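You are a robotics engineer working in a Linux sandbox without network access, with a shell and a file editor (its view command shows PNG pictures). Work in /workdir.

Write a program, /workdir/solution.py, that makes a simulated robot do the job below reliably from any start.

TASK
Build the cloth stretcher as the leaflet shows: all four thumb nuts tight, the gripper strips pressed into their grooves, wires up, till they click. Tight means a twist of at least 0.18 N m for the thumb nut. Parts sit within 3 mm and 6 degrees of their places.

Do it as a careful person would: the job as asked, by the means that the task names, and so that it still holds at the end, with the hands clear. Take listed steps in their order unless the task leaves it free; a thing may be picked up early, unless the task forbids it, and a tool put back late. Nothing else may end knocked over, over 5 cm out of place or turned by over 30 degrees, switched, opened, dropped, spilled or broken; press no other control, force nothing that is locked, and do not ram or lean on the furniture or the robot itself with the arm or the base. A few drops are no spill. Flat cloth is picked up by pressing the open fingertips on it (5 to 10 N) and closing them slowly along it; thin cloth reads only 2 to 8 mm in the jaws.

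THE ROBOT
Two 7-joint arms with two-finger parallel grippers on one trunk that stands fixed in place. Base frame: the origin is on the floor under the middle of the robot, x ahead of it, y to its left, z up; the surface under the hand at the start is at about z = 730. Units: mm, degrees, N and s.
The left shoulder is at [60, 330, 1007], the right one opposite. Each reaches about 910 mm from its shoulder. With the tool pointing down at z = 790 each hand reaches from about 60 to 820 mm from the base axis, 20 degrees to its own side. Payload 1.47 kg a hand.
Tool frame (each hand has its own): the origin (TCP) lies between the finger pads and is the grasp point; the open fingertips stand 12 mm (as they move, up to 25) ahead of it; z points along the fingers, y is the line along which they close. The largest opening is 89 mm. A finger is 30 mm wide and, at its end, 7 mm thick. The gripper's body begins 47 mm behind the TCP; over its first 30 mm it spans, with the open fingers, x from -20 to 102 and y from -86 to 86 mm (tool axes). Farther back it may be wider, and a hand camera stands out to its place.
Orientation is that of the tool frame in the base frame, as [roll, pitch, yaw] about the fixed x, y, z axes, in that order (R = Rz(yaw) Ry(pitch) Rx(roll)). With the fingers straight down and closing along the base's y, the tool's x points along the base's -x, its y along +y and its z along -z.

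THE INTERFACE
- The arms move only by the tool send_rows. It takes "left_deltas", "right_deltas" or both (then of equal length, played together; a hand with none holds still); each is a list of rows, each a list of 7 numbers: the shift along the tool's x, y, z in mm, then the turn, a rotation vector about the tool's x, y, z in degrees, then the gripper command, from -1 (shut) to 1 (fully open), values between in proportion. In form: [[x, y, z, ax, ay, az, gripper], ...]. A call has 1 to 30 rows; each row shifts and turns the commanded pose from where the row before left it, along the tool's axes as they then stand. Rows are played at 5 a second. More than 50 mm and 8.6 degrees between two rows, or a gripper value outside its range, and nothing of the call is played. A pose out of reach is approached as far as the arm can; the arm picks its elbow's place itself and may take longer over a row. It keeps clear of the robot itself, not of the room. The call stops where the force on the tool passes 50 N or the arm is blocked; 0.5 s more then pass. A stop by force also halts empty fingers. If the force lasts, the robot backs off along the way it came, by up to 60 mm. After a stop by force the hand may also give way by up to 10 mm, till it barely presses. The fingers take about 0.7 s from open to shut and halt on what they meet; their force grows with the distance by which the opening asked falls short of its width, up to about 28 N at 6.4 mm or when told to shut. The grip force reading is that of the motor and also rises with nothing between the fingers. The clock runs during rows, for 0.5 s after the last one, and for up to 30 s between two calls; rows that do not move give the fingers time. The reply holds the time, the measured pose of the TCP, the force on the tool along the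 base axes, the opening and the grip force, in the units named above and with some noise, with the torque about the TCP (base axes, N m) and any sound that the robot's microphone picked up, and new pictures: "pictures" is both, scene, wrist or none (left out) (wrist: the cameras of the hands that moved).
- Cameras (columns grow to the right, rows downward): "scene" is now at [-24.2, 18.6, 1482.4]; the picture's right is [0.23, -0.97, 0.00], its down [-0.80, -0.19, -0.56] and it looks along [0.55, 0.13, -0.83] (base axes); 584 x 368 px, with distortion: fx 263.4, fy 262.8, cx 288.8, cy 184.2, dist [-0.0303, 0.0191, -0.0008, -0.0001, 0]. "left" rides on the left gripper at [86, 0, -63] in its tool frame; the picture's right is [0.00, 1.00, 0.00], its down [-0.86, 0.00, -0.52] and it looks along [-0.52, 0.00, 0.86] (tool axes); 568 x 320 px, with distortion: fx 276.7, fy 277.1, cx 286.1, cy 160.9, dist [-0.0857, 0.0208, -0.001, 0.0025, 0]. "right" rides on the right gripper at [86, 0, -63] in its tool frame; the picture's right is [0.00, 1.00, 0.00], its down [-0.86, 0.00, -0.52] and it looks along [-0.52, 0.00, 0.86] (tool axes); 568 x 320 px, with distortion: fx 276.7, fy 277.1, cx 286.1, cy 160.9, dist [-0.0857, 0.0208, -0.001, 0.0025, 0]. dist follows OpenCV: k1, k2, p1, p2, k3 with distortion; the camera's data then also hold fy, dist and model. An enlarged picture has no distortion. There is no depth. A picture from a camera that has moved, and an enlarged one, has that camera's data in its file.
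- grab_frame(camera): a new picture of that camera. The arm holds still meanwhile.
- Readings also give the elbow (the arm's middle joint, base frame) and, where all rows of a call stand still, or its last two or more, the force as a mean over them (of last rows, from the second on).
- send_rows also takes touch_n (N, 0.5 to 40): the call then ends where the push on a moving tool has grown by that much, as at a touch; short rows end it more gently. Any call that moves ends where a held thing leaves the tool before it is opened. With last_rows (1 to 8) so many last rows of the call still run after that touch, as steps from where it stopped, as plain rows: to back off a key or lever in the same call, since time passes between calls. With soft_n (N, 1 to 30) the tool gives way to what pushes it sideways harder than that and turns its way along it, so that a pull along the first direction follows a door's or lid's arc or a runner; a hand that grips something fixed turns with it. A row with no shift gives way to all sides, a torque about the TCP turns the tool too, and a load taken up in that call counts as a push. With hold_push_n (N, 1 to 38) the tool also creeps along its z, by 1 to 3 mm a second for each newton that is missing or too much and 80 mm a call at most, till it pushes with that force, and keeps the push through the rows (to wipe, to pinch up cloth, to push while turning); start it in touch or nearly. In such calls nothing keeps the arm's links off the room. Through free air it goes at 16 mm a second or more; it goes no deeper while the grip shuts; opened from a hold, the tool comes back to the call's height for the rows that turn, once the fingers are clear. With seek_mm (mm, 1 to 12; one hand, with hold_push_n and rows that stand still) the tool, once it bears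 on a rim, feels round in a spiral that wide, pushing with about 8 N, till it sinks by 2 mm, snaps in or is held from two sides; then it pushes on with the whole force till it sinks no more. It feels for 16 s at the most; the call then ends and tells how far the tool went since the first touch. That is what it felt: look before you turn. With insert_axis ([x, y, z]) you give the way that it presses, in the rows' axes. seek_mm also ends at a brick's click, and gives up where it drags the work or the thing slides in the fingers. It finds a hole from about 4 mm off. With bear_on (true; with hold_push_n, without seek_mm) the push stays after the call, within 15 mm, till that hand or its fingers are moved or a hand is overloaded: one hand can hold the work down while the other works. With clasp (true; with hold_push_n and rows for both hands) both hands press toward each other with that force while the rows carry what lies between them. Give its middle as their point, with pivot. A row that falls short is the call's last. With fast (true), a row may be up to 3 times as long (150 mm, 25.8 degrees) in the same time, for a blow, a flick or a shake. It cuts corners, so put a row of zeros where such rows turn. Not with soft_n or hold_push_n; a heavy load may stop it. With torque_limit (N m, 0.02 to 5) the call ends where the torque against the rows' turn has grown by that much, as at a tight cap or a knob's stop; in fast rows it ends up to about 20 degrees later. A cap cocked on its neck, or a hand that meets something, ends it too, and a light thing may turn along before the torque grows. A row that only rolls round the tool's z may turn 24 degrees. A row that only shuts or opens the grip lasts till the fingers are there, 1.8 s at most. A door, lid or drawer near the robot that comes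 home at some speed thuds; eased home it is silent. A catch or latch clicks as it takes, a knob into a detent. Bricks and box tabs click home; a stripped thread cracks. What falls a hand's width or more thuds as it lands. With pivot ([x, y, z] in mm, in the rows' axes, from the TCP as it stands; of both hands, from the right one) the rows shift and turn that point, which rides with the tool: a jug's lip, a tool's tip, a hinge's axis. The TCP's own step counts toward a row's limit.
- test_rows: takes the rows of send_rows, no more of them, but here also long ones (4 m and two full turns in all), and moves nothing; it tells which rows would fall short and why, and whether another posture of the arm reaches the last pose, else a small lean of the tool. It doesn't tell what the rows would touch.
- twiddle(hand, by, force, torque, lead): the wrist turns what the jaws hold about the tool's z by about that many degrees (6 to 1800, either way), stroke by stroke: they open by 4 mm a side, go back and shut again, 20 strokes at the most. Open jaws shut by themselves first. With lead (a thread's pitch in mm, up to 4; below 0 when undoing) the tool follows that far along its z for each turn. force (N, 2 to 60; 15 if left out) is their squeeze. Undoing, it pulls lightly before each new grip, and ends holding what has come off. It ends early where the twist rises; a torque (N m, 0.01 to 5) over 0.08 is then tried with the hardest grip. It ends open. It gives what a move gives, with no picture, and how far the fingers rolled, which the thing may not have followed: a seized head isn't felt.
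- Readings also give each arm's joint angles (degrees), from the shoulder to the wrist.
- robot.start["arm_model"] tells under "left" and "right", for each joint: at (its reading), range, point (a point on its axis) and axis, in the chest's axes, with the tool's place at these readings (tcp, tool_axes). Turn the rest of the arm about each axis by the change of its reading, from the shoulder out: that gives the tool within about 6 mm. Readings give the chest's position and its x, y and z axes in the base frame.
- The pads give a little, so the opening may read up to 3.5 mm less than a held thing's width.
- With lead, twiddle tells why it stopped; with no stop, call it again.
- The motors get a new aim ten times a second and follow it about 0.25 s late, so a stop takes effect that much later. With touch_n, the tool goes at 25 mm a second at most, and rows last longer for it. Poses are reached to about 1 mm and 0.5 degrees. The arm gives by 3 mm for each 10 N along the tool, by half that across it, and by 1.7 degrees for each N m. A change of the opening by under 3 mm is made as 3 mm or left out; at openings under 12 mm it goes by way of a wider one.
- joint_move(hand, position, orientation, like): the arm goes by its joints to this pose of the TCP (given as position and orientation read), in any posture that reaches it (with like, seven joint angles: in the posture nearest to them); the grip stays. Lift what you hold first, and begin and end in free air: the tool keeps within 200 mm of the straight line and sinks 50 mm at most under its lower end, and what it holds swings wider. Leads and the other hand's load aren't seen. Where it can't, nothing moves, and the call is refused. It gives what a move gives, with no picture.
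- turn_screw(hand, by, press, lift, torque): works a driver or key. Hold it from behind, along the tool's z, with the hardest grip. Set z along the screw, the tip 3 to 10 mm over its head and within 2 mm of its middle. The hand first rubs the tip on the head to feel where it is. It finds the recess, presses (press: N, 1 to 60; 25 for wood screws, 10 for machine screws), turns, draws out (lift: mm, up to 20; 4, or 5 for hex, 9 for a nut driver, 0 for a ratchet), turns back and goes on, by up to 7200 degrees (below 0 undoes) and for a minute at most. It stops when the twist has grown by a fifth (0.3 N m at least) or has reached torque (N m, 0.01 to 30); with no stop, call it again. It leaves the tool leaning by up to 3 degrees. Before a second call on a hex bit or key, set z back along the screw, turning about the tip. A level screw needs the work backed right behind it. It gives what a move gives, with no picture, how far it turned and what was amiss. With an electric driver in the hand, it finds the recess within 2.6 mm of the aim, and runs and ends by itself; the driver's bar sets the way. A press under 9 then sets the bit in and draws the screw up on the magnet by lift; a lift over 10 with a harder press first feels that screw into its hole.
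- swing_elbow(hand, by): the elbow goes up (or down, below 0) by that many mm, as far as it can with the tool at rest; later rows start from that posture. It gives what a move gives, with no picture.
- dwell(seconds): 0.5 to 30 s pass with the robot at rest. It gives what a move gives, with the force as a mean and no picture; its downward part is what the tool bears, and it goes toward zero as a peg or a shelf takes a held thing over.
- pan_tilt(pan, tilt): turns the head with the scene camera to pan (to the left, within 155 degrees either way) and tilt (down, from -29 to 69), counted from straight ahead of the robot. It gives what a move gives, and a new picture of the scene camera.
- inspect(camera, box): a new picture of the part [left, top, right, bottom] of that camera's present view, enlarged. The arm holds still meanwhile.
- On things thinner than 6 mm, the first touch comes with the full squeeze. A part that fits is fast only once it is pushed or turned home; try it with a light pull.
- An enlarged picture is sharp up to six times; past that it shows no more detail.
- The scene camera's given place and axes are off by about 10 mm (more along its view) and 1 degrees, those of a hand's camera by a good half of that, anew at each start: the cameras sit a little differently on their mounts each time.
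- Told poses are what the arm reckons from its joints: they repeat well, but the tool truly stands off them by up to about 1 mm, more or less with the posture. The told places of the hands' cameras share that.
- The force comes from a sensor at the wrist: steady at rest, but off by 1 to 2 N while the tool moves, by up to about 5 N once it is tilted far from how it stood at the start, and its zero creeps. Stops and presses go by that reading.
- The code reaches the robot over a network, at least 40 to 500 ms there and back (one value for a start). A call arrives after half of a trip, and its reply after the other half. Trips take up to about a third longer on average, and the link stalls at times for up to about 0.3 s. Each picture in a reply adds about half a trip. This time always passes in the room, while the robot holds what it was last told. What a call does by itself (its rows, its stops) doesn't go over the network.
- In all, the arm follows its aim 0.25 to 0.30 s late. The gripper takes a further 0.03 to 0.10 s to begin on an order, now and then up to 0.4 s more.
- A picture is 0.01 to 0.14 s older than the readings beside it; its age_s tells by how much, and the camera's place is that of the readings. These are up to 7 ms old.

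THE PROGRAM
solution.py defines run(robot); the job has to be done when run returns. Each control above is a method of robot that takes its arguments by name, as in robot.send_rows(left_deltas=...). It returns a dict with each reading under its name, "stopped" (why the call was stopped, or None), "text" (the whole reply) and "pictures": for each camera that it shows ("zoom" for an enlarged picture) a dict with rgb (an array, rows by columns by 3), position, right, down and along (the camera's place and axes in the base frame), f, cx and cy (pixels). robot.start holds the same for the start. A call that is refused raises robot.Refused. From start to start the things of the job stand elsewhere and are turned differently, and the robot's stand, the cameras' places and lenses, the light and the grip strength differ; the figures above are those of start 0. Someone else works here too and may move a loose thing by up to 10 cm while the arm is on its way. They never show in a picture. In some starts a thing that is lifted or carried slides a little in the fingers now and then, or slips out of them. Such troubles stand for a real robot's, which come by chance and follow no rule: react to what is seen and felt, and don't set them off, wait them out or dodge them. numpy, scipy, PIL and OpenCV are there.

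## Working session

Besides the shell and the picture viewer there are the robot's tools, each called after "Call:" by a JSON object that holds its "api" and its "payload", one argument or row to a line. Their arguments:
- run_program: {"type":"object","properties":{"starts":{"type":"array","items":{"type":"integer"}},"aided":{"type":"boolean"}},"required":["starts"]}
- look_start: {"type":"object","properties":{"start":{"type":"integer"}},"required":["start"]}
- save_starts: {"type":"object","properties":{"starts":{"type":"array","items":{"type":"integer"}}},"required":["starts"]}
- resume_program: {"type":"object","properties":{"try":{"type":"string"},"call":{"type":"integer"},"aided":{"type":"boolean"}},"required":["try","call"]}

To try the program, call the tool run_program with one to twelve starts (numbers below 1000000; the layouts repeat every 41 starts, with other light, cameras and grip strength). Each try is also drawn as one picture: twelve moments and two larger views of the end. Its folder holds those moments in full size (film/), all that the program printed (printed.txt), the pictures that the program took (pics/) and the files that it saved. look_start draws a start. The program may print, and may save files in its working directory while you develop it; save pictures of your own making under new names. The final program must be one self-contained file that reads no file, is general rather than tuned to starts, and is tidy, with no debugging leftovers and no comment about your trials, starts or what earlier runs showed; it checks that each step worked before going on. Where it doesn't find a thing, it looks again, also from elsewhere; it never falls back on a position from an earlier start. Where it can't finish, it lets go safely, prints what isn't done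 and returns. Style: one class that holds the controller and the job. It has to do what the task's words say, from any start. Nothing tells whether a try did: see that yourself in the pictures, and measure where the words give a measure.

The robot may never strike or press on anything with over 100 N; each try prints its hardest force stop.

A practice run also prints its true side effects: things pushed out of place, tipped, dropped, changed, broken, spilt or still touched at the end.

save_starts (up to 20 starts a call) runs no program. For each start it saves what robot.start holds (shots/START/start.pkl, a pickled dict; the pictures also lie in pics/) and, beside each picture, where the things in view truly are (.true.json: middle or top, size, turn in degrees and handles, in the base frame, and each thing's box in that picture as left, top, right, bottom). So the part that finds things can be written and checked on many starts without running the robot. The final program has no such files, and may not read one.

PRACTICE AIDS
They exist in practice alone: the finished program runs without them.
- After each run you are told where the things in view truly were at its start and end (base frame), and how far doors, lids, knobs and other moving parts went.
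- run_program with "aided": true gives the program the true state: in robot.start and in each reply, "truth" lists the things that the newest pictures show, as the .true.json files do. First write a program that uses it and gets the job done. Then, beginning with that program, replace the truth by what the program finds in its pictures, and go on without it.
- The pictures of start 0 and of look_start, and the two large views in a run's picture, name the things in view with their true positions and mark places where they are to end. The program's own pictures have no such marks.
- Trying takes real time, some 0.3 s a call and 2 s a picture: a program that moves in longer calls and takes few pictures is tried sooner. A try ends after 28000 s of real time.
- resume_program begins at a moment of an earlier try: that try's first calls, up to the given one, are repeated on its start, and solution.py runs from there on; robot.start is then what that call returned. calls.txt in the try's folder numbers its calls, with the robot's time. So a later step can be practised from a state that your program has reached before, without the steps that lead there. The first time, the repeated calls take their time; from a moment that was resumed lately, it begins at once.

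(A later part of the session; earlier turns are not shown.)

```bash
cd /workdir && cat src/20_see.py
```

```text
    # ------------------------------------------------------------ taking pictures

    def snap(self, camera, box=None, station=None):
        """A view: a picture with the poses of the hands. Views from one stand share a station."""
        if box is None:
            picture = self.call('grab_frame', camera=camera)['pictures'][camera]
        else:
            picture = self.call('inspect', camera=camera, box=[int(round(edge)) for edge in box])['pictures']['zoom']
        tools = {hand: self.tool(hand) for hand in HANDS}
        stand = told_camera(picture)
        if camera in HANDS:
            self.told_mount.setdefault(camera, inverse(tools[camera]) @ stand)
            stand = tools[camera] = stand @ inverse(self.told_mount[camera])
        else:
            self.scene_pose = stand
        return Record(picture=picture, camera=camera, stand=stand, tools=tools, cache={},
                      widths={hand: self.width(hand) for hand in HANDS}, station=station or Record(pose=np.eye(4), kind='error'))

    def lens(self, camera):
        """A camera's pose on its hand, as told and then corrected."""
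        return self.told_mount[camera] @ self.mount[camera].pose

    def camera_of(self, view, steady=False):
        """The camera's pose; steady leaves out the arm's error, which a held part shares."""
        return view.stand @ (np.eye(4) if steady else view.station.pose) @ self.lens(view.camera)

    def zoom_on(self, camera, points, margin=8., station=None, most=6.):
        """An enlarged view of the place of these points, or None if they are out of sight."""
        lens = self.robot.start['pictures'][camera]
        height, width = lens['rgb'].shape[:2]
        pose = (self.tool(camera) if camera in HANDS else self.scene_pose) @ self.lens(camera)
        local = apply(inverse(pose), np.reshape(points, (-1, 3)))
        pixels = project(lens, local)
        seen = within(lens, pixels, -60)
        if not within(lens, pixels).any():
            return None
        room = margin * lens['f'] / local[seen, 2].min()
        low, high = np.maximum(pixels[seen].min(0) - room, 0), np.minimum(pixels[seen].max(0) + room, (width, height))
        size = np.array([width, height]) * min(1, max(1 / most, *(high - low) / (width, height)))
        corner = np.clip((low + high - size) / 2, 0, (width, height) - size)
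        return self.snap(camera, np.r_[corner, corner + size], station)

    def tiles(self, camera):
        """The camera's whole view as four enlarged pictures."""
        height, width = self.robot.start['pictures'][camera]['rgb'].shape[:2]
        station = Record(pose=np.eye(4), kind='error')
        return [self.snap(camera, np.array([x, y, x + .53, y + .53]) * (width, height, width, height), station)
                for x in (0, .47) for y in (0, .47)]

    def viewpoint(self, hand, target, distance, toward=UP, twist=None, across=None, aims=None, beside=()):
        """The best pose from which the hand's camera sees the target from about the direction toward, or from one of the aims."""
        mount, now = self.lens(hand), self.polar(hand, self.tool(hand))
        bearing = heading(target - self.shoulder[hand])
        if aims is None:
            aims = [unit(toward)] + [(turn(z=a) @ turn(y=tilt))[:3, 2] for tilt in (14, 28, 42) for a in range(0, 360, 45)]
            aims = [(aim, angle_between(aim, toward) / 12) for aim in aims]
        options = []
        for (aim, cost), roll in itertools.product(aims, range(-150, 151, 15)):
            axes = swing(-UP, -aim) @ turn(z=bearing + roll - 90) @ FINGERS_DOWN
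            pose = frame(axes[:3, :3], target + distance * aim) @ inverse(mount)
            polar = self.polar(hand, pose)
            cost += self.strain(hand, pose) + (norm(polar[3:5]) / 34) ** 4
            cost += abs(polar[5] - now[5]) / 150 if twist is None else abs(polar[5] - twist) / 20
            if across is not None:
                cost += 3 * (1 - (axes[:3, 0] @ across) ** 2)
            options.append((cost, len(options), pose))
        obstacles, room = self.obstacles(), self.obstacles(extra=beside)
        for cost, _, pose in sorted(options):
            eye = (pose @ mount)[:3, 3]
            if cost < np.inf and self.clearance(hand, pose, room) > 25 and not hidden(
                    (target + 45 * unit(eye - target))[None], eye, obstacles)[0]:
                return Record(pose=pose, cost=cost, hand=hand)
        return Record(pose=None, cost=np.inf, hand=hand)

    # ------------------------------------------------------------ fitting models to pictures

    def visible(self, view, part, others):
        """The part's edge points and tangents that show in the view, in the robot's frame."""
        pose = self.pose_of(part, view.tools)
        camera = self.camera_of(view, part.carrier == view.camera)
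        points, tangents = outline(part.shape, apply(inverse(pose), camera[:3, 3]))
        points, tangents = apply(pose, points), tangents @ pose[:3, :3].T
        keep = within(view.picture, project(view.picture, apply(inverse(camera), points)), 4)
        keep &= abs((unit(points - camera[:3, 3]) * tangents).sum(1)) < .97
        solids = [(self.pose_of(other, view.tools), other.shape.solid if other is part else other.shape.bulk) for other in others]
        solids += [(view.tools[hand], gripper_boxes(view.widths[hand])[:8 if hand == view.camera else 13] + [[-1.5, 0, -1], [1.5, 0, 1.5]])
                   for hand in HANDS]
        if keep.any():
            keep[keep] = ~hidden(points[keep], camera[:3, 3], placed(*solids))
        return points[keep], tangents[keep], camera

    def bystanders(self, parts):
        """These parts and the known ones near enough to hide them."""
        return parts + [other for other in self.parts if not any(other is part for part in parts) and other.sure
                        and (other.carrier in HANDS or any(apart(self.pose_of(other), self.pose_of(part))[0] < 300 for part in parts))]

    def fit(self, views, parts, free, reaches=(5, 3, 1.8, 1, .7)):
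        """Moves the free frames, given as (frame, six sigmas), till the parts' edges lie on those in the views.

        Returns the share of each part's visible edge points that found an edge, and their number.
        """
        others = self.bystanders(parts)
        slots = {id(thing): 6 * k for k, (thing, _) in enumerate(free)}
        sigma = np.concatenate([np.array(s, float) for _, s in free] + [[]])
        moved = np.concatenate([np.r_[thing.pose[:3, 3], rotation_of(thing.pose)] * (thing.kind == 'error') for thing, _ in free] + [[]])
        for reach in reaches:
            tracks = [self.track(view, part, others, reach, slots) for view in views for part in parts]
            tracks = [track for track in tracks if track]
            step = np.zeros(len(sigma))
            for narrow in (.7, .45, .3):
                normal, pull = np.diag(sigma ** -2.), -moved / sigma ** 2
                for track in tracks:
                    miss = track.offsets - (track.jacobian @ step[track.columns])[:, None]
                    spread = max(narrow * reach * track.scale, .8)
                    likely = np.minimum(track.strengths, .08) ** .7 * np.exp(-.5 * (miss / spread) ** 2)
                    pick = np.arange(len(miss)), likely.argmax(1)
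                    track.miss, track.strength = miss[pick], track.strengths[pick]
                    weight = np.clip(track.strength / .03 - .15, 0, 1) / (1 + (2 * track.miss / spread) ** 2) ** 2
                    weight = weight / (.8 + .3 * track.scale + .3 * spread) ** 2
                    weighted = track.jacobian.T * weight
                    normal[np.ix_(track.columns, track.columns)] += weighted @ track.jacobian
                    pull[track.columns] += weighted @ track.offsets[pick]
                step = np.linalg.solve(normal, pull) if len(sigma) else step
            moved += step
            for thing, _ in free:
                thing.pose = nudged(thing.pose, step[slots[id(thing)]:][:6])
        results = []
        for part in parts:
            hits = np.concatenate([np.clip(t.strength / .015 - .4, 0, 1) * (abs(t.miss) < .7 + .35 * t.scale)
                                   for t in tracks if t.part is part] + [[]])
            results.append(Record(share=hits.sum() / max(len(hits), 1), count=len(hits), evidence=(hits - .4).sum()))
        return results

    def search(self, views, part, axes, sigma):
        """Tries many steps of a part, of about sigma along and round these axes, and takes the best by edges and colour."""
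        basis = np.kron(np.eye(2), axes) * sigma
        others, reach = self.bystanders([part]), 2 * max(sigma[:3]) + 3
        tracks = [track for view in views if (track := self.track(view, part, others, reach, {id(part): 0}))]
        borders = [self.colour_border(track) for track in tracks]
        chance, best = np.random.default_rng(0), np.zeros((1, 6))
        for spread, blur in ((1, 3), (.4, 1.8), (.2, 1.2), (.1, .8)):
            steps = np.repeat(best, 1200 // len(best), 0)
            steps = np.r_[best, steps + spread * chance.standard_normal(steps.shape)]
            score = -(steps ** 2).sum(1) * (1 + .005 * sum(len(track.strengths) for track in tracks))
            for track, border in zip(tracks, borders):
                width = max(blur * track.scale / track.pitch, 1)
                edges = cv2.GaussianBlur(ramp(track.strengths, .005, .07) ** .7, (0, 1), width, borderType=cv2.BORDER_CONSTANT)
                profile = (np.tanh(2.5 * width * edges) + 1.5 * border).astype(np.float32)
                across = np.float32(track.jacobian @ basis / track.pitch) @ np.float32(steps.T) + (profile.shape[1] - 1) / 2
                down = np.repeat(np.arange(len(profile), dtype=np.float32)[:, None], len(steps), 1)
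                score += cv2.remap(profile, across, down, cv2.INTER_LINEAR).sum(0)
            best = steps[np.argsort(-score)[:30]]
        part.pose = nudged(part.pose, basis @ best[0])
        return score.max() / max(1, sum(len(track.strengths) for track in tracks))

    def colour_border(self, track):
        """How well the part's colour ends at each offset from the points of its silhouette."""
        view, part, count = track.view, track.part, track.strengths.shape[1]
        mask = silhouette(view.picture, track.camera, placed((self.pose_of(part, view.tools), part.shape.solid)))
        before, after = (np.float32(sample(mask, (track.pixels + s * 3 * track.scale * track.normals)[:, None])) for s in (-1, 1))
        line = track.pixels[:, None] + track.pitch * (np.arange(count) - (count - 1) / 2)[:, None] * track.normals[:, None]
        half = int(5 * track.scale / track.pitch) + 1
        colour = sample(self.colours(view)[part.shape.colour], line)
        return (before - after) * cv2.filter2D(colour, -1, np.r_[np.ones(half), 0, -np.ones(half)][None] / half, borderType=cv2.BORDER_REPLICATE)

    def track(self, view, part, others, reach, slots):
        """The picture's edges near a part's edge points, and how those points move with the free frames."""
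        points, tangents, camera = self.visible(view, part, others)
        if len(points) < 3:
            return None
        local = apply(inverse(camera), points)
        pixels = project(view.picture, local)
        slopes = np.stack([project(view.picture, local + .1 * axis) - pixels for axis in camera[:3, :3]], 2) * 10
        normals = unit((slopes @ tangents[..., None])[..., 0])[:, ::-1] * (1, -1)
        gradient = (normals[:, None] @ slopes)[:, 0]
        scale = view.picture['f'] / np.median(local[:, 2])
        offsets, strengths, pitch = edges_near(view, pixels, normals, max(3., 1.3 * reach * scale))
        pose, own = self.pose_of(part, view.tools), part.carrier == view.camera
        chain = [(part, pose, 1), (self.mount[view.camera], camera, -1)]
        if not own:
            chain.append((view.station, view.stand @ view.station.pose, -1))
        if part.carrier == 'base':
            chain.append((self.base, self.base.pose, 1))
        columns, blocks = [], [np.zeros((len(points), 0))]
        for thing, where, sign in chain:
            if id(thing) in slots:
                axes = where[:3, :3] @ thing.pose[:3, :3].T
                columns += range(slots[id(thing)], slots[id(thing)] + 6)
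                blocks += [sign * gradient @ axes, sign * np.radians(np.cross(points - where[:3, 3], gradient) @ axes)]
        return Record(part=part, view=view, camera=camera, pixels=pixels, normals=normals, offsets=offsets, strengths=strengths,
                      scale=scale, pitch=pitch, columns=np.array(columns, int), jacobian=np.concatenate(blocks, axis=1))

    @staticmethod
    def stations(views, sigma=(.4, .4, .4, .05, .05, .05), but_last=True):
        """The arm's small errors at each stand, as free frames; the last stand is the reference."""
        found = list({id(view.station): view.station for view in views}.values())
        return [(station, sigma) for station in (found[:-1] if but_last else found)]

    @staticmethod
    def new_part(kind, pose):
        return Record(kind=kind, shape=SHAPES[kind], pose=pose, carrier=None, sure=False, place=None, score=1.)
```

```bash
cd /workdir && cat src/30_find.py
```

```text
    # ------------------------------------------------------------ finding things

    def colours(self, view):
        """How much each pixel looks like each colour of the kit, from 0 to 1."""
        if 'colours' not in view.cache:
            log = np.log(cv2.GaussianBlur(view.picture['rgb'].astype(np.float32), (0, 0), .9) + 3)
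            if view.camera not in self.white:
                neutral = log[(np.ptp(log, axis=2) < .3) & (log[..., 1] >= np.percentile(log[..., 1], 60))]
                self.white[view.camera] = np.median(neutral - neutral[:, 1:2], axis=0)
            red, light, blue = cv2.split(log - self.white[view.camera])
            red, blue, warm = red - light, blue - light, red - blue
            mat = warm < -.4
            light = light - (np.median(light[mat]) + .72 if mat.mean() > .05 else np.percentile(light, 80))
            hue = red / np.maximum(warm, .05)
            view.cache['colours'] = {
                'pale': ramp(warm, .2, .28) * ramp(hue, .2, .27) * ramp(hue, .56, .49),
                'brown': ramp(red, .12, .2) * ramp(hue, .48, .55) * ramp(light, -.1, -.3),
                'black': ramp(light, -.3, -.9) * ramp(warm, -.3, -.2) * ramp(warm, .3, .2),
                'grey': ramp(warm, -.2, -.05) * ramp(warm, .4, .3) * (.2 + ramp(warm, -.05, .25) + 1.3 * ramp(light, .1, -.9)),
                'blue': ramp(warm, -.2, -.35), 'wood': ramp(warm, .1, .4), 'vivid': ramp(red, .6, .8)}
        return view.cache['colours']

    def overhead(self, views, colour, cells, height, masked=()):
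        """A map of one colour at a height above the table, each cell from the view that has it most centrally."""
        points = np.dstack([cells, np.full(cells.shape[:2], self.table + height)])
        result, nearest = np.zeros(cells.shape[:2], np.float32), np.full(cells.shape[:2], 1.)
        for view in views:
            camera = self.camera_of(view)
            pixels = project(view.picture, apply(inverse(camera), points))
            off_centre = abs(2 * pixels / view.picture['rgb'].shape[1::-1] - 1).max(2)
            hands = [(view.tools[hand], gripper_boxes(view.widths[hand]) + [[-5], [5]]) for hand in HANDS]
            free = 1 - silhouette(view.picture, camera, placed(*hands, *masked))
            result = np.where(off_centre < nearest, sample(self.colours(view)[colour] * free, pixels), result)
            nearest = np.minimum(nearest, off_centre)
        return result

    def sightings(self, views, kind, middle, span, count, masked=()):
        """Likely poses of a kind of part within span (x, y) of middle, by colour and size, the best first."""
        shape = SHAPES[kind]
        pitch = 4 if kind == 'base' else 2
        x, y = (np.arange(c - s, c + s, pitch) for c, s in zip(middle, span))
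        cells = np.dstack(np.meshgrid(x, y))
        low, high = (self.overhead(views, shape.colour, cells, 5 + share * shape.size[2], masked) for share in (.25, .9))
        match, headings = bar_matches((np.minimum(low, high) * 2 + low + high) / 4, shape.size[0] - 4, shape.size[1] - 3, pitch)
        found = []
        while len(found) < count and match.max() > .2:
            cell = np.unravel_index(match.argmax(), match.shape)
            pose = shift(*cells[cell], self.table + 6) @ turn(z=headings[cell])
            found.append(Record(pose=pose, match=match[cell]))
            offset = abs((cells - cells[cell]) @ pose[:2, :2])
            match[(offset < (.6 * shape.size[0], 9 if kind == 'cheek' else .6 * shape.size[1] + 4)).all(2)] = 0
        return found

    def ground(self, point):
        """The height of the base, the mat or the table under a point."""
        return self.table + max((height for thing, height in ((self.mat, 8), (self.base, 26))
                                 if (abs(apply(inverse(thing.pose), point)[:2]) < thing.shape.size[:2] / 2).all()), default=0)

    def rested(self, kind, spot, roll):
        """A part that lies at a spot, rolled about its length."""
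        part = self.new_part(kind, spot @ turn(x=roll) @ shift(*-SHAPES[kind].middle))
        part.pose[2, 3] += self.ground(spot[:3, 3]) - lowest(part.pose, part.shape.bulk)
        return part

    def tint(self, views, part):
        """How far the part's place in the views has the part's colour."""
        values = []
        for view in views:
            mask = silhouette(view.picture, self.camera_of(view), placed((part.pose, part.shape.solid)))
            values.append(self.colours(view)[part.shape.colour][mask > 0])
        values = np.concatenate(values)
        return float(values.clip(0, 1).mean()) if len(values) else 0.

    def showing(self, views, point, room):
        """The views that may show something within room of the point."""
        local = [apply(inverse(self.camera_of(view)), point) for view in views]
        return [view for view, p in zip(views, local)
                if within(view.picture, project(view.picture, p), -room * view.picture['f'] / max(p[2], 1))]

    def candidates(self, views, kind, spots, rolls):
        """Parts fitted at each spot in each roll, with scores from 0 to 1."""
        found = []
        for spot, roll in itertools.product(spots, rolls):
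            part = self.rested(kind, spot.pose, roll)
            near = self.showing(views, spot.pose[:3, 3], part.shape.size[0] / 2)
            sigma = (4, 4, 3, 14, 14, 1) if kind == 'nut' else (11 if kind == 'strip' else 6, 4, 2.5, 5, 2, 2)
            part.likeness = self.search(near, part, spot.pose[:3, :3], sigma)
            part.fit = self.fit(near, [part], [(part, (3, 3, 2, 6, 6, 3))], (2.5, 1.8, 1.2, 1))[0]
            part.tint, part.match = self.tint(near, part), spot.match
            part.score = min(part.fit.share * (1.25 if kind == 'nut' else 1), 1) * ramp(part.tint, .2, .65) * ramp(part.fit.count, 10, 30)
            found.append(part)
        return found

    def find_leaflet(self, view):
        """Finds the leaflet behind the mat by the pattern of its drawings, as something to keep clear of."""
        wood = cv2.GaussianBlur(self.colours(view)['wood'], (0, 0), 2.5)
        x, y = np.meshgrid(np.arange(120, 380, 3.), np.arange(-200, 200, 3.))
        feet = apply(self.mat.pose, np.c_[x.ravel(), y.ravel(), 0 * x.ravel()])
        options = []
        for angle in range(-30, 31, 2):
            axes = (self.mat.pose @ turn(z=angle))[:3, :3]
            drawn, blank = (sample(wood, project(view.picture, apply(inverse(self.camera_of(view)), feet[:, None] + spots @ axes.T)))
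                            for spots in (DRAWN, BLANK))
            match = drawn.mean(1) - blank.mean(1)
            options.append((match.max(), angle, frame(axes, feet[match.argmax()])))
        match, _, pose = max(options)
        return Record(pose=pose, boxes=LEAFLET) if match > .15 else None

    def lock_on(self, views, error):
        """Finds the base in views from one stand and sets an error frame of theirs so that it shows in its known place."""
        base, known, stand = self.base, self.base.pose, views[0].stand
        spots = self.sightings(views, 'base', known[:2, 3], (230, 230), 1)
        if not spots:
            raise Trouble('the base is not in sight')
        start = shift(*(spots[0].pose - known)[:2, 3]) @ known
        sight, options = start[:3, 3] - self.camera_of(views[0])[:3, 3], []
        for depth in (-.025, 0, .025):
            base.pose = shift(*depth * sight) @ start
            self.search(views, base, swing(UP, sight)[:3, :3], (3, 3, 6, .7, .7, 1))
            result = self.fit(views, [base], [(base, (5, 5, 8, 1, 1, 1))], (3, 2, 1.3, 1))[0]
            options.append((result.evidence, depth, base.pose))
        base.pose = known
        error.pose = inverse(stand) @ known @ inverse(max(options)[2]) @ stand @ error.pose
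        return max(options)[0]

    def scene_views(self):
        """The table in enlarged pictures from the head."""
        middle = self.base.pose[:3, 3]
        return [view for x, y in itertools.product((-110, 200), (-520, -200, 120, 440))
                if (view := self.zoom_on('scene', middle + [(x + a, y + b, 0) for a in (-160, 160) for b in (-165, 165)]))]

    def find_parts(self, views, kinds, middle, span, least=.45):
        """Adds the loose parts that the views show, as many of each kind as are missing."""
        for kind in kinds:
            missing = len(PLACES[kind]) - sum(part.kind == kind for part in self.parts)
            if not missing:
                continue
            masked = [(self.pose_of(part), part.shape.solid) for part in self.parts if part.carrier not in HANDS]
            masked += [(f.pose, f.boxes) for f in self.fixtures if f.boxes is LEAFLET]
            spots = self.sightings(views, kind, middle, span, missing + (10 if kind in ('strip', 'cheek') else 4), masked)
            spots = [spot for spot in spots if not any(k == kind and norm((spot.pose[:3, 3] - at)[:2]) < 15 for k, at in self.mirages)]
            if kind == 'cheek':
                spots += [Record(pose=self.mat.pose @ shift(0, y), match=1) for y in STANDS]
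            found = self.candidates(views, kind, spots, (0, 90, 25, -25) if kind == 'strip' else (0,))
            for part in sorted(found, key=lambda part: -part.score - (part.match if kind == 'nut' else 0)):
                if missing and part.score > least and gap(placed((part.pose, part.shape.solid)), placed(*masked)) > -5:
                    self.parts.append(part)
                    masked.append((part.pose, part.shape.solid))
                    missing -= 1

    def find_clutter(self, views):
        """Small things of a strong colour that do not belong to the kit, as something to keep clear of."""
        cells = np.dstack(np.meshgrid(np.arange(-200, 380, 3.), np.arange(-760, 620, 3.))) + self.mat.pose[:2, 3]
        masked = [(self.pose_of(part), part.shape.bulk + [[-6], [6]]) for part in self.parts if part.carrier not in HANDS]
        vivid = self.overhead(views, 'vivid', cells, 20, masked + [(f.pose, f.boxes) for f in self.fixtures])
        _, _, stats, middles = cv2.connectedComponentsWithStats((vivid > .5).astype(np.uint8))
        return [Record(pose=shift(*cells[int(row), int(column)], self.table), boxes=boxes((-22, 22, -22, 22, 0, 46)))
                for (_, _, width, height, area), (column, row) in zip(stats, middles) if area > 35 and 6 < min(width, height) <= max(width, height) < 24]

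    def take_stock(self, wide, views):
        """Finds the mat, the leaflet, clutter and all loose parts in pictures from the head."""
        self.parts = [part for part in self.parts if part is self.base or part.carrier]
        self.fixtures = [Record(pose=self.mat.pose, boxes=np.r_[self.mat.shape.solid, CHEEK_STANDS])]
        self.fixtures += filter(None, [self.find_leaflet(wide)])
        self.find_parts(views, ('cheek', 'side rail', 'brace', 'cross rail', 'strip', 'nut'), self.mat.pose[:2, 3] + (80, -50), (300, 630))
        self.fixtures += self.find_clutter(views)

    def speckle(self, views, part, roll):
        """How speckled one long face of a strip looks, or None if no view shows that face."""
        pose = part.pose @ shift(*part.shape.middle) @ turn(x=roll)
        face = np.dstack(np.meshgrid(np.arange(-62, 62, .3), np.arange(-4.5, 4.5, .3), 8 if roll % 180 else 6.5))
        values = []
        for view in views:
            camera = self.camera_of(view)
            if unit(camera[:3, 3] - pose[:3, 3]) @ pose[:3, 2] > .35:
                pixels = project(view.picture, apply(inverse(camera) @ pose, face))
                light = np.log(sample(view.picture['rgb'][..., 1].astype(np.float32), pixels) + 10)
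                shown = within(view.picture, pixels).all(0)
                if shown.sum() > 100:
                    speckle = (cv2.blur(light, (3, 3)) - cv2.blur(light, (11, 3)))[:, shown]
                    values.append(float(np.median([piece.std(1) for piece in np.array_split(speckle, 8, axis=1)])))
        return max(values, default=None)

    def level(self, part):
        """Lays a nearly level part flat if it cannot be leaning on the mat's edge; tells whether it did."""
        middle, axis = apply(part.pose, part.shape.middle), abs(part.pose[2, :3]).argmax()
        up = part.pose[:3, axis] * np.sign(part.pose[2, axis])
        clear = gap(placed((part.pose, part.shape.bulk)), placed((self.mat.pose, self.mat.shape.solid))) > 1
        if angle_between(up, UP) > 14 or not (clear or self.ground(middle) > self.table) or (part.kind == 'nut' and axis != 2):
            return False
        pose = shift(*middle) @ swing(up, UP) @ shift(*-middle) @ part.pose
        drop = lowest(pose, part.shape.bulk) - self.ground(middle)
        if abs(drop) < 5:
            part.pose = shift(z=-drop) @ pose
        return abs(drop) < 5

    def identify(self, views, kind, spot):
        """The part at a spot, in the rest pose that fits the views best."""
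        if kind == 'nut':
            poses = [(0, 0), (0, 180), *itertools.product(range(0, 360, 90), (28, 55)), *itertools.product(range(0, 360, 30), [90])]
            spot = frame(self.mat.pose[:3, :3], spot[:3, 3])
        else:
            poses = [(0, roll) for roll in ((0, 25, -25, 90) if kind == 'strip' else (0, 25, -25, 90, -90, 180))]
        found = []
        for yaw, roll in poses:
            part = self.candidates(views, kind, [Record(pose=spot @ turn(z=yaw), match=1)], [roll])[0]
            part.rank = (part.fit.share + part.likeness / 2) * ramp(part.tint, .2, .5)
            if kind == 'strip':
                upper, left, lower, right = (self.speckle(views, part, face) for face in (0, 90, 180, 270))
                if (lower or 0) > WIRY or (upper is not None and upper < WIRY):
                    part.pose = part.pose @ shift(z=part.shape.size[2]) @ turn(x=180)
                part.rank -= .3 * (max(left or 0, right or 0) > WIRY) + .1 * (part.pose[2, 2] < -.5)
            found.append(part)
        part = max(found, key=lambda part: part.rank)
        sigma = (2, 2, .7, .05, .05, 2) if self.level(part) else (2, 2, 2, 4, 4, 2)
        part.fit = self.fit(views, [part], [(part, sigma), *self.stations(views)], (1.5, 1, .7, .7))[0]
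        return part

    def calibrate(self):
        """Finds the base, then corrects the mounts of all three cameras on it."""
        for pan in (0, 35, -35):
            self.call('pan_tilt', pan=pan, tilt=52)
            wide = self.snap('scene')
            spots = self.sightings([wide], 'base', (550, 0), (450, 750), 1)
            if spots and spots[0].match > .6:
                break
        else:
            raise Trouble('the base is not in sight')
        base = self.base = self.new_part('base', shift(z=2) @ spots[0].pose)
        base.sure, self.parts = True, [base]
        close, options = [self.zoom_on('scene', corners(base), 30)], []
        for yaw in wrap(heading(base.pose[:3, 0]) + np.array([0, 90]), 180):
            base.pose = shift(*base.pose[:3, 3]) @ turn(z=yaw)
            options.append((self.lock_on(close, Record(pose=np.eye(4))), yaw))
        base.pose = shift(*base.pose[:3, 3]) @ turn(z=max(options)[1])
        views = []
        for hand in HANDS:
            self.colours(self.snap(hand))
            for twist, tilt in ((-130, 31), (-45, 0), (45, 31), (130, 0)):
                middle = base.pose[:3, 3]
                toward = (turn(z=heading(middle - self.shoulder[hand]) + twist * SIDE[hand]) @ turn(y=tilt))[:3, 2]
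                self.travel(hand, self.viewpoint(hand, middle, 380, toward, twist * SIDE[hand]).pose)
                views.append(self.zoom_on(hand, corners(base), 40))
                self.lock_on(views[-1:], views[-1].station)
            self.park(hand)
        free = [(base, (30, 30, 3, .2, .2, 5)), *[(self.mount[hand], (6, 6, 9, .6, .6, .6)) for hand in HANDS]]
        if self.fit(views, [base], free + self.stations(views, but_last=False), (2, 1.5, 1, .7, .7))[0].share < .75:
            raise Trouble('the cameras do not agree on the base')
        base.pose = shift(*base.pose[:3, 3]) @ turn(z=heading(base.pose[:3, 0]))
        self.table = base.pose[2, 3] - 8
        views, error = self.scene_views(), (self.mount['scene'], (10, 10, 15, 1, 1, 1))
        self.lock_on(views, self.mount['scene'])
        self.fit(views, [base], [error], (2, 1.3))
        self.find_mat(views)
        self.fit(views, [base, self.mat], [error, (self.mat, (5, 5, .2, .02, .02, 1))], (3, 2.5, 2, 1.5, 1))
        self.take_stock(self.snap('scene'), views)

    def find_mat(self, views):
        cells = np.dstack(np.meshgrid(np.arange(-300, 300, 3.), np.arange(-600, 600, 3.))) + self.base.pose[:2, 3]
        blue = cv2.morphologyEx(np.uint8(self.overhead(views, 'blue', cells, 8) > .5), cv2.MORPH_OPEN, np.ones((5, 5)))
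        if blue.sum() < 3000:
            raise Trouble('the mat is not in sight')
        middle, size, angle = cv2.minAreaRect(np.float32(cells[blue > 0]))
        self.mat = self.new_part('mat', shift(*middle, self.table) @ turn(z=wrap(angle + 90 * (size[0] > size[1]), 180)))
        self.search(views, self.mat, np.eye(3), (4, 4, .1, .01, .01, .4))

    def survey(self):
        """Looks over the whole table anew, with the arms out of the way."""
        for hand in HANDS:
            self.park(hand)
        views = self.scene_views()
        self.locate_base(views, [(self.base, (3, 3, .3, .02, .02, 1))])
        self.take_stock(self.snap('scene'), views)

    def built(self):
        return [part for part in self.parts if part is self.base or part.carrier == 'base']

    def locate_base(self, views, frames, without=None):
        """Fits the base with all that is on it; if it has been moved, looks for it further afield."""
        base, before = self.base, self.base.pose
        for wide in (False, True):
            if wide:
                base.pose = before
                spots = self.sightings(views, 'base', before[:2, 3], (260, 260), 1)
                for spot in spots:
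                    yaw = wrap(heading(spot.pose[:3, 0]) - heading(before[:3, 0]), 90)
                    base.pose = shift(*(spot.pose - before)[:2, 3]) @ before @ turn(z=yaw)
                self.search(views, base, np.eye(3), (8, 8, .3, .02, .02, 3))
            results = self.fit(views, [part for part in self.built() if part is not without], frames, (4, 2.5, 1.5, 1))
            if sum(result.share * result.count for result in results) > .55 * sum(result.count for result in results):
                return
        base.pose = before
        raise Trouble('the base does not show where it was')

    def sweep(self, kind):
        """Looks for a missing part with the hand cameras, all over the table."""
        for y, x in itertools.product((-320, -30, 300, -560, 520), (-110, 170)):
            middle = apply(self.mat.pose, (x, y, 0))
            stand = min((self.viewpoint(hand, middle, 400, across=self.mat.pose[:3, 1]) for hand in HANDS), key=lambda stand: stand.cost)
            if stand.cost < np.inf:
                self.park(OTHER[stand.hand])
                self.travel(stand.hand, stand.pose)
                self.find_parts(self.tiles(stand.hand), [kind], middle[:2], (230, 300))
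                if self.loose(kind):
                    return

    def loose(self, kind=None):
        return [part for part in self.parts if part is not self.base and not part.carrier and kind in (None, part.kind)]

    def examine(self, rough):
        """Looks closely at a loose part from above and aslant; returns it as it truly lies."""
        kind, middle, along = rough.kind, apply(rough.pose, rough.shape.middle), rough.pose[:3, 0]
        distance, across = (200, None) if kind == 'nut' else (280, along)
        above = min((self.viewpoint(hand, middle, distance, across=across) for hand in HANDS), key=lambda stand: stand.cost)
        hand, views = above.hand, []
        self.park(OTHER[hand])
        sides = (0, 90, 180, 270) if kind == 'nut' else (90, 270)
        for slant in (False, True):
            stand = above if not slant else min(
                (self.viewpoint(hand, middle, distance, UP + .8 * apply(turn(z=side), along), across=across) for side in sides),
                key=lambda stand: stand.cost)
            self.travel(hand, stand.pose)
            views.append(self.zoom_on(hand, corners(rough), 20))
        self.parts = [part for part in self.parts if part is not rough]
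        part = self.identify(views, kind, shift(*middle) @ turn(z=heading(along)))
        if part.fit.share < .55 or part.tint < .35 or part.fit.count < 40:
            self.mirages.append((kind, middle))
            raise Trouble(f'no {kind} lies where one was seen')
        part.sure, part.seen_by = True, hand
        self.parts.append(part)
        return part
```

```bash
cd /workdir && cat src/40_pick.py src/50_build.py
```

```text
    # ------------------------------------------------------------ planning grasps

    @staticmethod
    def grasps(part):
        """Ways to take a part from its upper side, each with the tool's pose in the part's frame, the cheapest first."""
        shape, hold, pose = part.shape, HOLDS[part.kind], part.pose
        middle = pose @ shift(*shape.middle)
        if part.kind == 'nut':
            flat = abs(pose[2, 2]) > .99
            yaws = range(0, 360, 15) if flat else heading(pose[:3, 2]) + np.array([0, 180])
            sides, width = [shift(*middle[:3, 3]) @ turn(z=yaw) for yaw in yaws], shape.size[1]
            half = 7 * abs(pose[2, 2]) + 13 * norm(pose[:2, 2]) * (.6 if abs(pose[2, 2]) > .3 else 1)
        else:
            roll = max((0, 90, 180, 270), key=lambda roll: (middle @ turn(x=roll))[2, 2])
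            sides = [middle @ turn(x=roll) @ turn(z=yaw) for yaw in (0, 180)]
            width, half = shape.size[[2, 1] if roll % 180 else [1, 2]] / (1, 2)
        options = []
        ends = (-.42 * shape.size[0], .42 * shape.size[0]) if shape.size[0] > 200 else ()
        for spot, (rank, height), lean in itertools.product(hold.spots + ends, enumerate(hold.heights),
                                                            (0, -12, 12, -24, 24, -36, 36, -48, 48)):
            tip = min(height, max(2 * half - 6, 3)) - half + 16 * abs(np.sin(np.radians(lean)))
            local = shift(spot, 0, tip) @ turn(y=lean) @ FINGERS_DOWN @ shift(z=-fingertip(width))
            for side in sides:
                tool = inverse(pose) @ side @ local
                if side is sides[0] and gap(placed((tool, gripper_boxes(width + 8)[-5:])), placed((np.eye(4), shape.bulk))) < 3:
                    break
                options.append(Record(tool=tool, width=width, firm=spot not in ends,
                                      cost=(spot / 45) ** 2 + .4 * rank + abs(lean) / 24 + (lean / 30) ** 2))
        return sorted(options, key=lambda grasp: grasp.cost)

    def effort(self, hand, pose, width, obstacles, rise=0., twist_limit=150):
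        """What it costs to work at this pose with the jaws this wide; infinite if out of reach or in the way of things."""
        strain = max(self.strain(hand, shift(z=up) @ pose, twist_limit) for up in {0, rise})
        if strain == np.inf:
            return strain
        spans = gripper_boxes(width)
        spans[:, 0, 2] -= 40
        tips, body = gap(placed((pose, spans[:2])), obstacles, 5), gap(placed((pose, spans[2:])), obstacles, 15)
        return strain + (15 - body) / 10 if tips > .9 and body > 3 else np.inf

    def pick_effort(self, hand, pose, grasp, obstacles):
        """The cost of taking a part that lies in this pose, and the opening to come with."""
        for room, extra in ((14, 0), (7, .7)):
            cost = self.effort(hand, pose @ grasp.tool, grasp.width + room, obstacles)
            if cost < np.inf:
                return cost + extra, grasp.width + room
        return np.inf, None

    def open_places(self, kind):
        taken = [part.place for part in self.parts if part.kind == kind and part.carrier == 'base']
        return [place for place in PLACES[kind] if all(apart(place, other)[0] > 1 for other in taken)]

    def best_place(self, hand, kind, grasp, obstacles):
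        """The easiest of the open places for a part in this grasp: its cost and the part's pose on the base."""
        options = [(np.inf, None)]
        if grasp.firm and -grasp.tool[2, 2] > (.98 if kind == 'nut' else .6) and abs(grasp.tool[2, 1]) < .1:
            for place in self.open_places(kind):
                yaws = [-self.polar(hand, self.base.pose @ place @ grasp.tool)[5]] if kind == 'nut' else (0, 180)
                for yaw in yaws:
                    tool = self.base.pose @ place @ turn(z=yaw) @ grasp.tool
                    cost = self.effort(hand, tool, grasp.width + 8, obstacles, HOLDS[kind].depth + 12)
                    options.append((cost, place @ turn(z=yaw)))
        return min(options, key=lambda option: option[0])

    def direct_plan(self, part, hands=HANDS):
        """The best hand and grasp to take a part straight to a place, or None."""
        obstacles, best = self.obstacles(without=[part]), None
        for grasp, hand in itertools.product(self.grasps(part), hands):
            if best and grasp.cost >= best.cost:
                break
            if self.strain(hand, part.pose @ grasp.tool) < np.inf:
                cost = grasp.cost + self.best_place(hand, part.kind, grasp, obstacles)[0]
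                if cost < (best.cost if best else np.inf):
                    effort, opening = self.pick_effort(hand, part.pose, grasp, obstacles)
                    if cost + effort < (best.cost if best else np.inf):
                        best = Record(hand=hand, grasp=grasp, opening=opening, cost=cost + effort)
        return best

    def pick_plans(self, part):
        """All ways to take a part up, the best first."""
        obstacles, plans = self.obstacles(without=[part]), []
        for grasp, hand in itertools.product(self.grasps(part), HANDS):
            effort, opening = self.pick_effort(hand, part.pose, grasp, obstacles)
            if effort < np.inf:
                plans.append(Record(hand=hand, grasp=grasp, opening=opening, cost=grasp.cost + effort))
        return sorted(plans, key=lambda plan: plan.cost)

    def free_spots(self, kind, without=(), extra=()):
        """Level poses on the mat with room around a part of this kind, those between the hands first."""
        obstacles, shape, spots = self.obstacles(without, extra), SHAPES[kind], []
        room = shape.bulk.copy()
        room[:, 0] += -16, -16, 1.5
        room[:, 1] += 16, 16, 30
        room[:, 0, 2] = 1.5
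        for x, y in itertools.product(np.arange(-150, 151, 25), np.arange(-425, 426, 25)):
            for yaw in (0,) if kind == 'nut' else (0, 45, 90, 135):
                pose = self.mat.pose @ shift(x, y, 8) @ turn(z=yaw)
                overhang = abs(apply(shift(x, y) @ turn(z=yaw), [(s * .3 * shape.size[0], 0, 0) for s in (-1, 1)]))[:, :2] - (160, 435)
                if overhang.max() <= 0 and gap(placed((pose, room)), obstacles, 1) > 0:
                    spots.append(pose)
        return sorted(spots, key=lambda pose: max(norm((pose[:3, 3] - self.shoulder[hand])[:2]) for hand in HANDS))

    def put_pose(self, hand, kind, grasp, spot, obstacles):
        """The cost and the pose for putting a part in this grasp down at a spot."""
        poses = [spot @ turn(z=yaw) for yaw in (range(0, 360, 30) if kind == 'nut' else (0, 180))]
        return min(((self.effort(hand, pose @ grasp.tool, grasp.width + 10, obstacles, 25), pose) for pose in poses), key=lambda option: option[0])

    # ------------------------------------------------------------ taking up and putting down

    def take(self, part, plan):
        """Takes a part up: a last look, a guarded approach, the grip, a short lift and a look at how it sits."""
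        hand, grasp = plan.hand, plan.grasp
        self.park(OTHER[hand])
        self.grip[hand] = 2 * plan.opening / OPEN - 1
        self.travel(hand, part.pose @ grasp.tool @ shift(z=-55))
        view, before = self.snap(hand), part.pose
        result = self.fit([view], [part], [(part, (1.2, 1.2, .6, .5, .5, .7))], (3, 2, 1.2, .8))[0]
        if result.share < .45 or self.tint([view], part) < .3:
            part.pose = before
            raise Trouble(f'the {part.kind} is no longer where it was')
        goal = part.pose @ grasp.tool
        self.line(hand, goal @ shift(z=-24))
        if self.line(hand, goal, (5, 3), touch_n=7)['stopped'] and apart(self.tool(hand), goal)[0] > 2:
            self.line(hand, goal @ shift(z=-55))
            raise Trouble(f'the fingers met something beside the {part.kind}')
        self.set_jaws(hand, 0)
        if not -4.5 < self.width(hand) - grasp.width < 4:
            self.set_jaws(hand, max(plan.opening, self.width(hand) + 8))
            self.line(hand, goal @ shift(z=-55))
            raise Trouble(f'the fingers did not close well on the {part.kind}')
        tool = self.tool(hand)
        part.pose = inverse(grasp.tool)
        part.pose[[0, 2], 3] -= (inverse(goal) @ tool)[[0, 2], 3]
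        part.carrier, part.grasp, self.held[hand] = hand, grasp, part
        self.line(hand, self.from_polar(hand, self.within_reach(hand, self.polar(hand, shift(z=30) @ tool))), (8, 3))
        self.feel(hand, self.snap(hand))

    def feel(self, hand, view):
        """Checks how the held part sits between the pads, and follows it if it has slid."""
        part = self.held[hand]
        result = self.fit([view], [part], [(part, (.5, .3, .4, .3, .3, .3))], (1.5, 1, .7))[0]
        if result.share < .6:
            before = part.pose
            self.search([view], part, np.eye(3), (6, .2, 4, .2, 6, .2))
            if self.fit([view], [part], [(part, (2, .3, 2, .3, 2, .3))], (1.5, 1, .7))[0].share < result.share + .2:
                part.pose = before
        part.grasp = Record(tool=inverse(part.pose), width=part.grasp.width, firm=part.grasp.firm, cost=0.)

    def let_go(self, hand, carrier=None, room=10):
        """Opens the jaws a little and backs away along the fingers."""
        part, tool = self.held[hand], self.tool(hand)
        part.pose = (inverse(self.base.pose) if carrier else np.eye(4)) @ tool @ part.pose
        part.carrier, self.held[hand] = carrier, None
        self.set_jaws(hand, part.grasp.width + room)
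        self.line(hand, self.from_polar(hand, self.within_reach(hand, self.polar(hand, tool @ shift(z=-48)))), (12, 4))

    def put_down(self, hand, pose):
        """Sets the held part down in this pose."""
        part = self.held[hand]
        self.travel(hand, shift(z=20) @ pose @ inverse(part.pose))
        self.feel(hand, self.snap(hand))
        goal = pose @ inverse(part.pose)
        self.line(hand, shift(z=10) @ goal)
        self.line(hand, shift(z=-1.5) @ goal, (3, 3), touch_n=3)
        self.let_go(hand)
        part.sure = False

    def move_aside(self, part, good, extra=(), rest=np.eye(4)):
        """Lays a part down anew on a free spot for which good(pose) holds; tells whether there was a way."""
        plans, obstacles = self.pick_plans(part), self.obstacles(without=[part])
        upright = [plan for plan in plans if (rest @ plan.grasp.tool)[2, 2] < -.6]
        plans = [plan for hand in HANDS for plan in [plan for plan in upright if plan.hand == hand][:6]]
        plans.sort(key=lambda plan: plan.cost)
        for spot in self.free_spots(part.kind, [part], extra)[:150]:
            for plan in plans:
                lying = Record(tool=rest @ plan.grasp.tool, width=plan.grasp.width)
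                cost, pose = self.put_pose(plan.hand, part.kind, lying, spot, obstacles)
                if cost < 1.5:
                    if not good(pose @ rest):
                        break
                    self.take(part, plan)
                    self.put_down(plan.hand, pose @ rest)
                    return True
        return False

    def leads_to_place(self, part):
        """A test of whether the part could go straight to a place from a pose."""
        def good(pose):
            before, part.pose = part.pose, pose
            plan = self.direct_plan(part)
            part.pose = before
            return plan is not None and plan.cost < 3.5
        return good

    # ------------------------------------------------------------ building

    def fetch(self, kind):
        """Takes up a part of this kind in a grasp that suits one of its places; returns the hand."""
        if not self.loose(kind):
            self.survey()
        if not self.loose(kind):
            self.sweep(kind)
        if not self.loose(kind):
            self.mirages.clear()
            raise Trouble(f'no loose {kind} is in sight')
        part = min(self.loose(kind), key=lambda part: norm(part.pose[:2, 3] - (300, 0)) / 400 - part.score)
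        for _ in range(4):
            part = self.examine(part)
            plan = self.direct_plan(part) if kind != 'nut' or part.pose[2, 2] > .995 else None
            if plan and plan.cost < 3.5:
                break
            if not self.move_aside(part, self.leads_to_place(part)):
                break
        if not plan or not part.sure:
            raise Trouble(f'there is no way to take the {kind} to its place')
        self.take(part, plan)
        return plan.hand

    def watch(self, hand, part, place):
        """Brings the free hand to where its camera sees this place from the side."""
        watcher, goal = OTHER[hand], self.base.pose @ place
        marks = apply(goal, [(x * part.shape.size[0] / 2, 0, HOLDS[part.kind].depth + 4) for x in (-1.05, -.8, .8, 1.05)])
        target, solids = marks.mean(0), self.obstacles(extra=self.arm(hand)[:2])
        aims = []
        for bearing, tilt in itertools.product(range(30, 151, 15), (60, 50, 40)):
            aim = (turn(z=SIDE[watcher] * bearing) @ turn(y=tilt))[:3, 2]
            lengthwise = 0 if part.kind == 'nut' else (unit(aim[:2]) @ goal[:2, 0]) ** 2
            aims.append((aim, 1.5 * lengthwise + (60 - tilt) / 20 + 4 * hidden(marks, target + 280 * aim, solids).mean()))
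        self.grip[watcher] = 1.
        self.travel(watcher, self.viewpoint(watcher, target, 280, aims=aims, beside=self.arm(hand, room=30)).pose)

    def side_views(self, hand, part, place):
        """Enlarged views from the free hand of a part and its place, end by end."""
        half, station = part.shape.size[0] / 2, Record(pose=np.eye(4), kind='error')
        spans = [(-half, half)] if half < 100 else [(-half, 0), (0, half)]
        poses = self.pose_of(part), self.base.pose @ place
        marks = [[apply(pose, (x, 0, z)) for pose in poses for x in span for z in (0, part.shape.size[2])] for span in spans]
        return [view for points in marks if (view := self.zoom_on(OTHER[hand], points, 22, station))]

    def sight(self, hand, part, place):
        """Finds the part, the base and the parts that take it, from both hands' cameras at once."""
        own, aside = self.snap(hand), self.side_views(hand, part, place)
        if not aside:
            raise Trouble(f'the place of the {part.kind} is out of sight')
        for view in aside:
            view.tools[hand] = own.tools[hand]
        views, seats = [own, *aside], [other for other in self.built() if other.kind in HOLDS[part.kind].seats and other.carrier]
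        for seat in seats:
            seat.pose = seat.place
        frames = [(self.base, (1.5, 1.5, .7, .1, .1, .4)), (aside[0].station, (1, 1, 1, .15, .15, .15))]
        self.locate_base(views, frames, without=part)
        frames += [(seat, (.4, .4, .1, .05, .05, .15)) for seat in seats]
        parts = [part] + [other for other in self.built() if other is not part]
        loose = (3, .4, 2, .4, 2, .4) if part.carrier == hand else (1, 1, 1, 1, 1, 1)
        result = self.fit(views, parts, [(part, loose), *frames], (2.5, 1.6, 1, .7, .5))[0]
        if result.share < .7:
            self.search(views, part, np.eye(3), 2 * np.array(loose))
            result = self.fit(views, parts, [(part, loose), *frames], (2.5, 1.6, 1, .7, .5))[0]
        return result

    def seat(self, kind, place):
        """Where a part has to go, given how the parts that take it truly sit."""
        seats = [part for part in self.built() if part.kind in HOLDS[kind].seats and part.carrier]
        ends = apply(place, [(s * min(100, SHAPES[kind].size[0] / 2), 0, 0) for s in (-1, 1)])
        moved = ends.copy()
        for k, end in enumerate(ends if seats else ()):
            seat = min(seats, key=lambda seat: abs(apply(inverse(seat.place), end)[1]))
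            moved[k] = apply(seat.pose @ inverse(seat.place), end)
        yaw = heading(moved[1] - moved[0]) - heading(ends[1] - ends[0])
        return self.base.pose @ shift(*(moved - ends).mean(0)) @ place @ turn(z=yaw)

    def insert(self, hand, place):
        """Lowers the held part into its place, one end first. Where it meets a rim, it lifts a little and tries close by."""
        part, chance = self.held[hand], np.random.default_rng(0)
        half, height = min(100, part.shape.size[0] / 2), HOLDS[part.kind].depth + 6
        pitch = -1.6 * np.sign(part.grasp.tool[0, 3] or 1)
        for attempt in range(36):
            if attempt % 6 == 0:
                if self.sight(hand, part, place).share < .5:
                    raise Trouble(f'the {part.kind} does not show well in the fingers')
                goal = self.seat(part.kind, place)
            along, one, other = min(.1 * attempt, .45) * chance.standard_normal(3).clip(-2, 2)
            aim = goal @ shift(along, (one + other) / 2) @ turn(z=np.degrees((one - other) / 2 / half))
            path = [aim @ shift(z=z) @ turn(y=pitch * ramp(z, 1.5, 4.5)) @ inverse(part.pose) for z in (height, 4.5, 1.5, -2.5) if z <= height]
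            self.line(hand, path[0], (4, 2))
            self.send(hand, self.rows(hand, path, (1.6, 1)) + self.still(hand), touch_n=3.5)
            height = (self.tool(hand) @ part.pose - goal)[2, 3]
            self.note('insert', attempt, height, inverse(goal) @ self.tool(hand) @ part.pose, self.force(hand), self.reading[hand + '_torque'])
            if height < 1.8:
                return
            height += 2
        raise Trouble(f'the {part.kind} does not go into its place')

    def add(self, kind):
        hand = self.fetch(kind)
        part = self.held[hand]
        cost, place = self.best_place(hand, kind, part.grasp, self.obstacles())
        if cost == np.inf:
            raise Trouble(f'the {kind} has slid too far in the fingers')
        self.travel(hand, shift(z=HOLDS[kind].depth + 12) @ self.base.pose @ place @ inverse(part.pose))
        self.watch(hand, part, place)
        self.insert(hand, place)
        self.let_go(hand, 'base')
        part.place = place
        self.confirm(hand, part, place)

    def confirm(self, hand, part, place):
        part.pose = place
        result = self.sight(hand, part, place)
        self.note('confirm', result, inverse(place) @ part.pose)
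```

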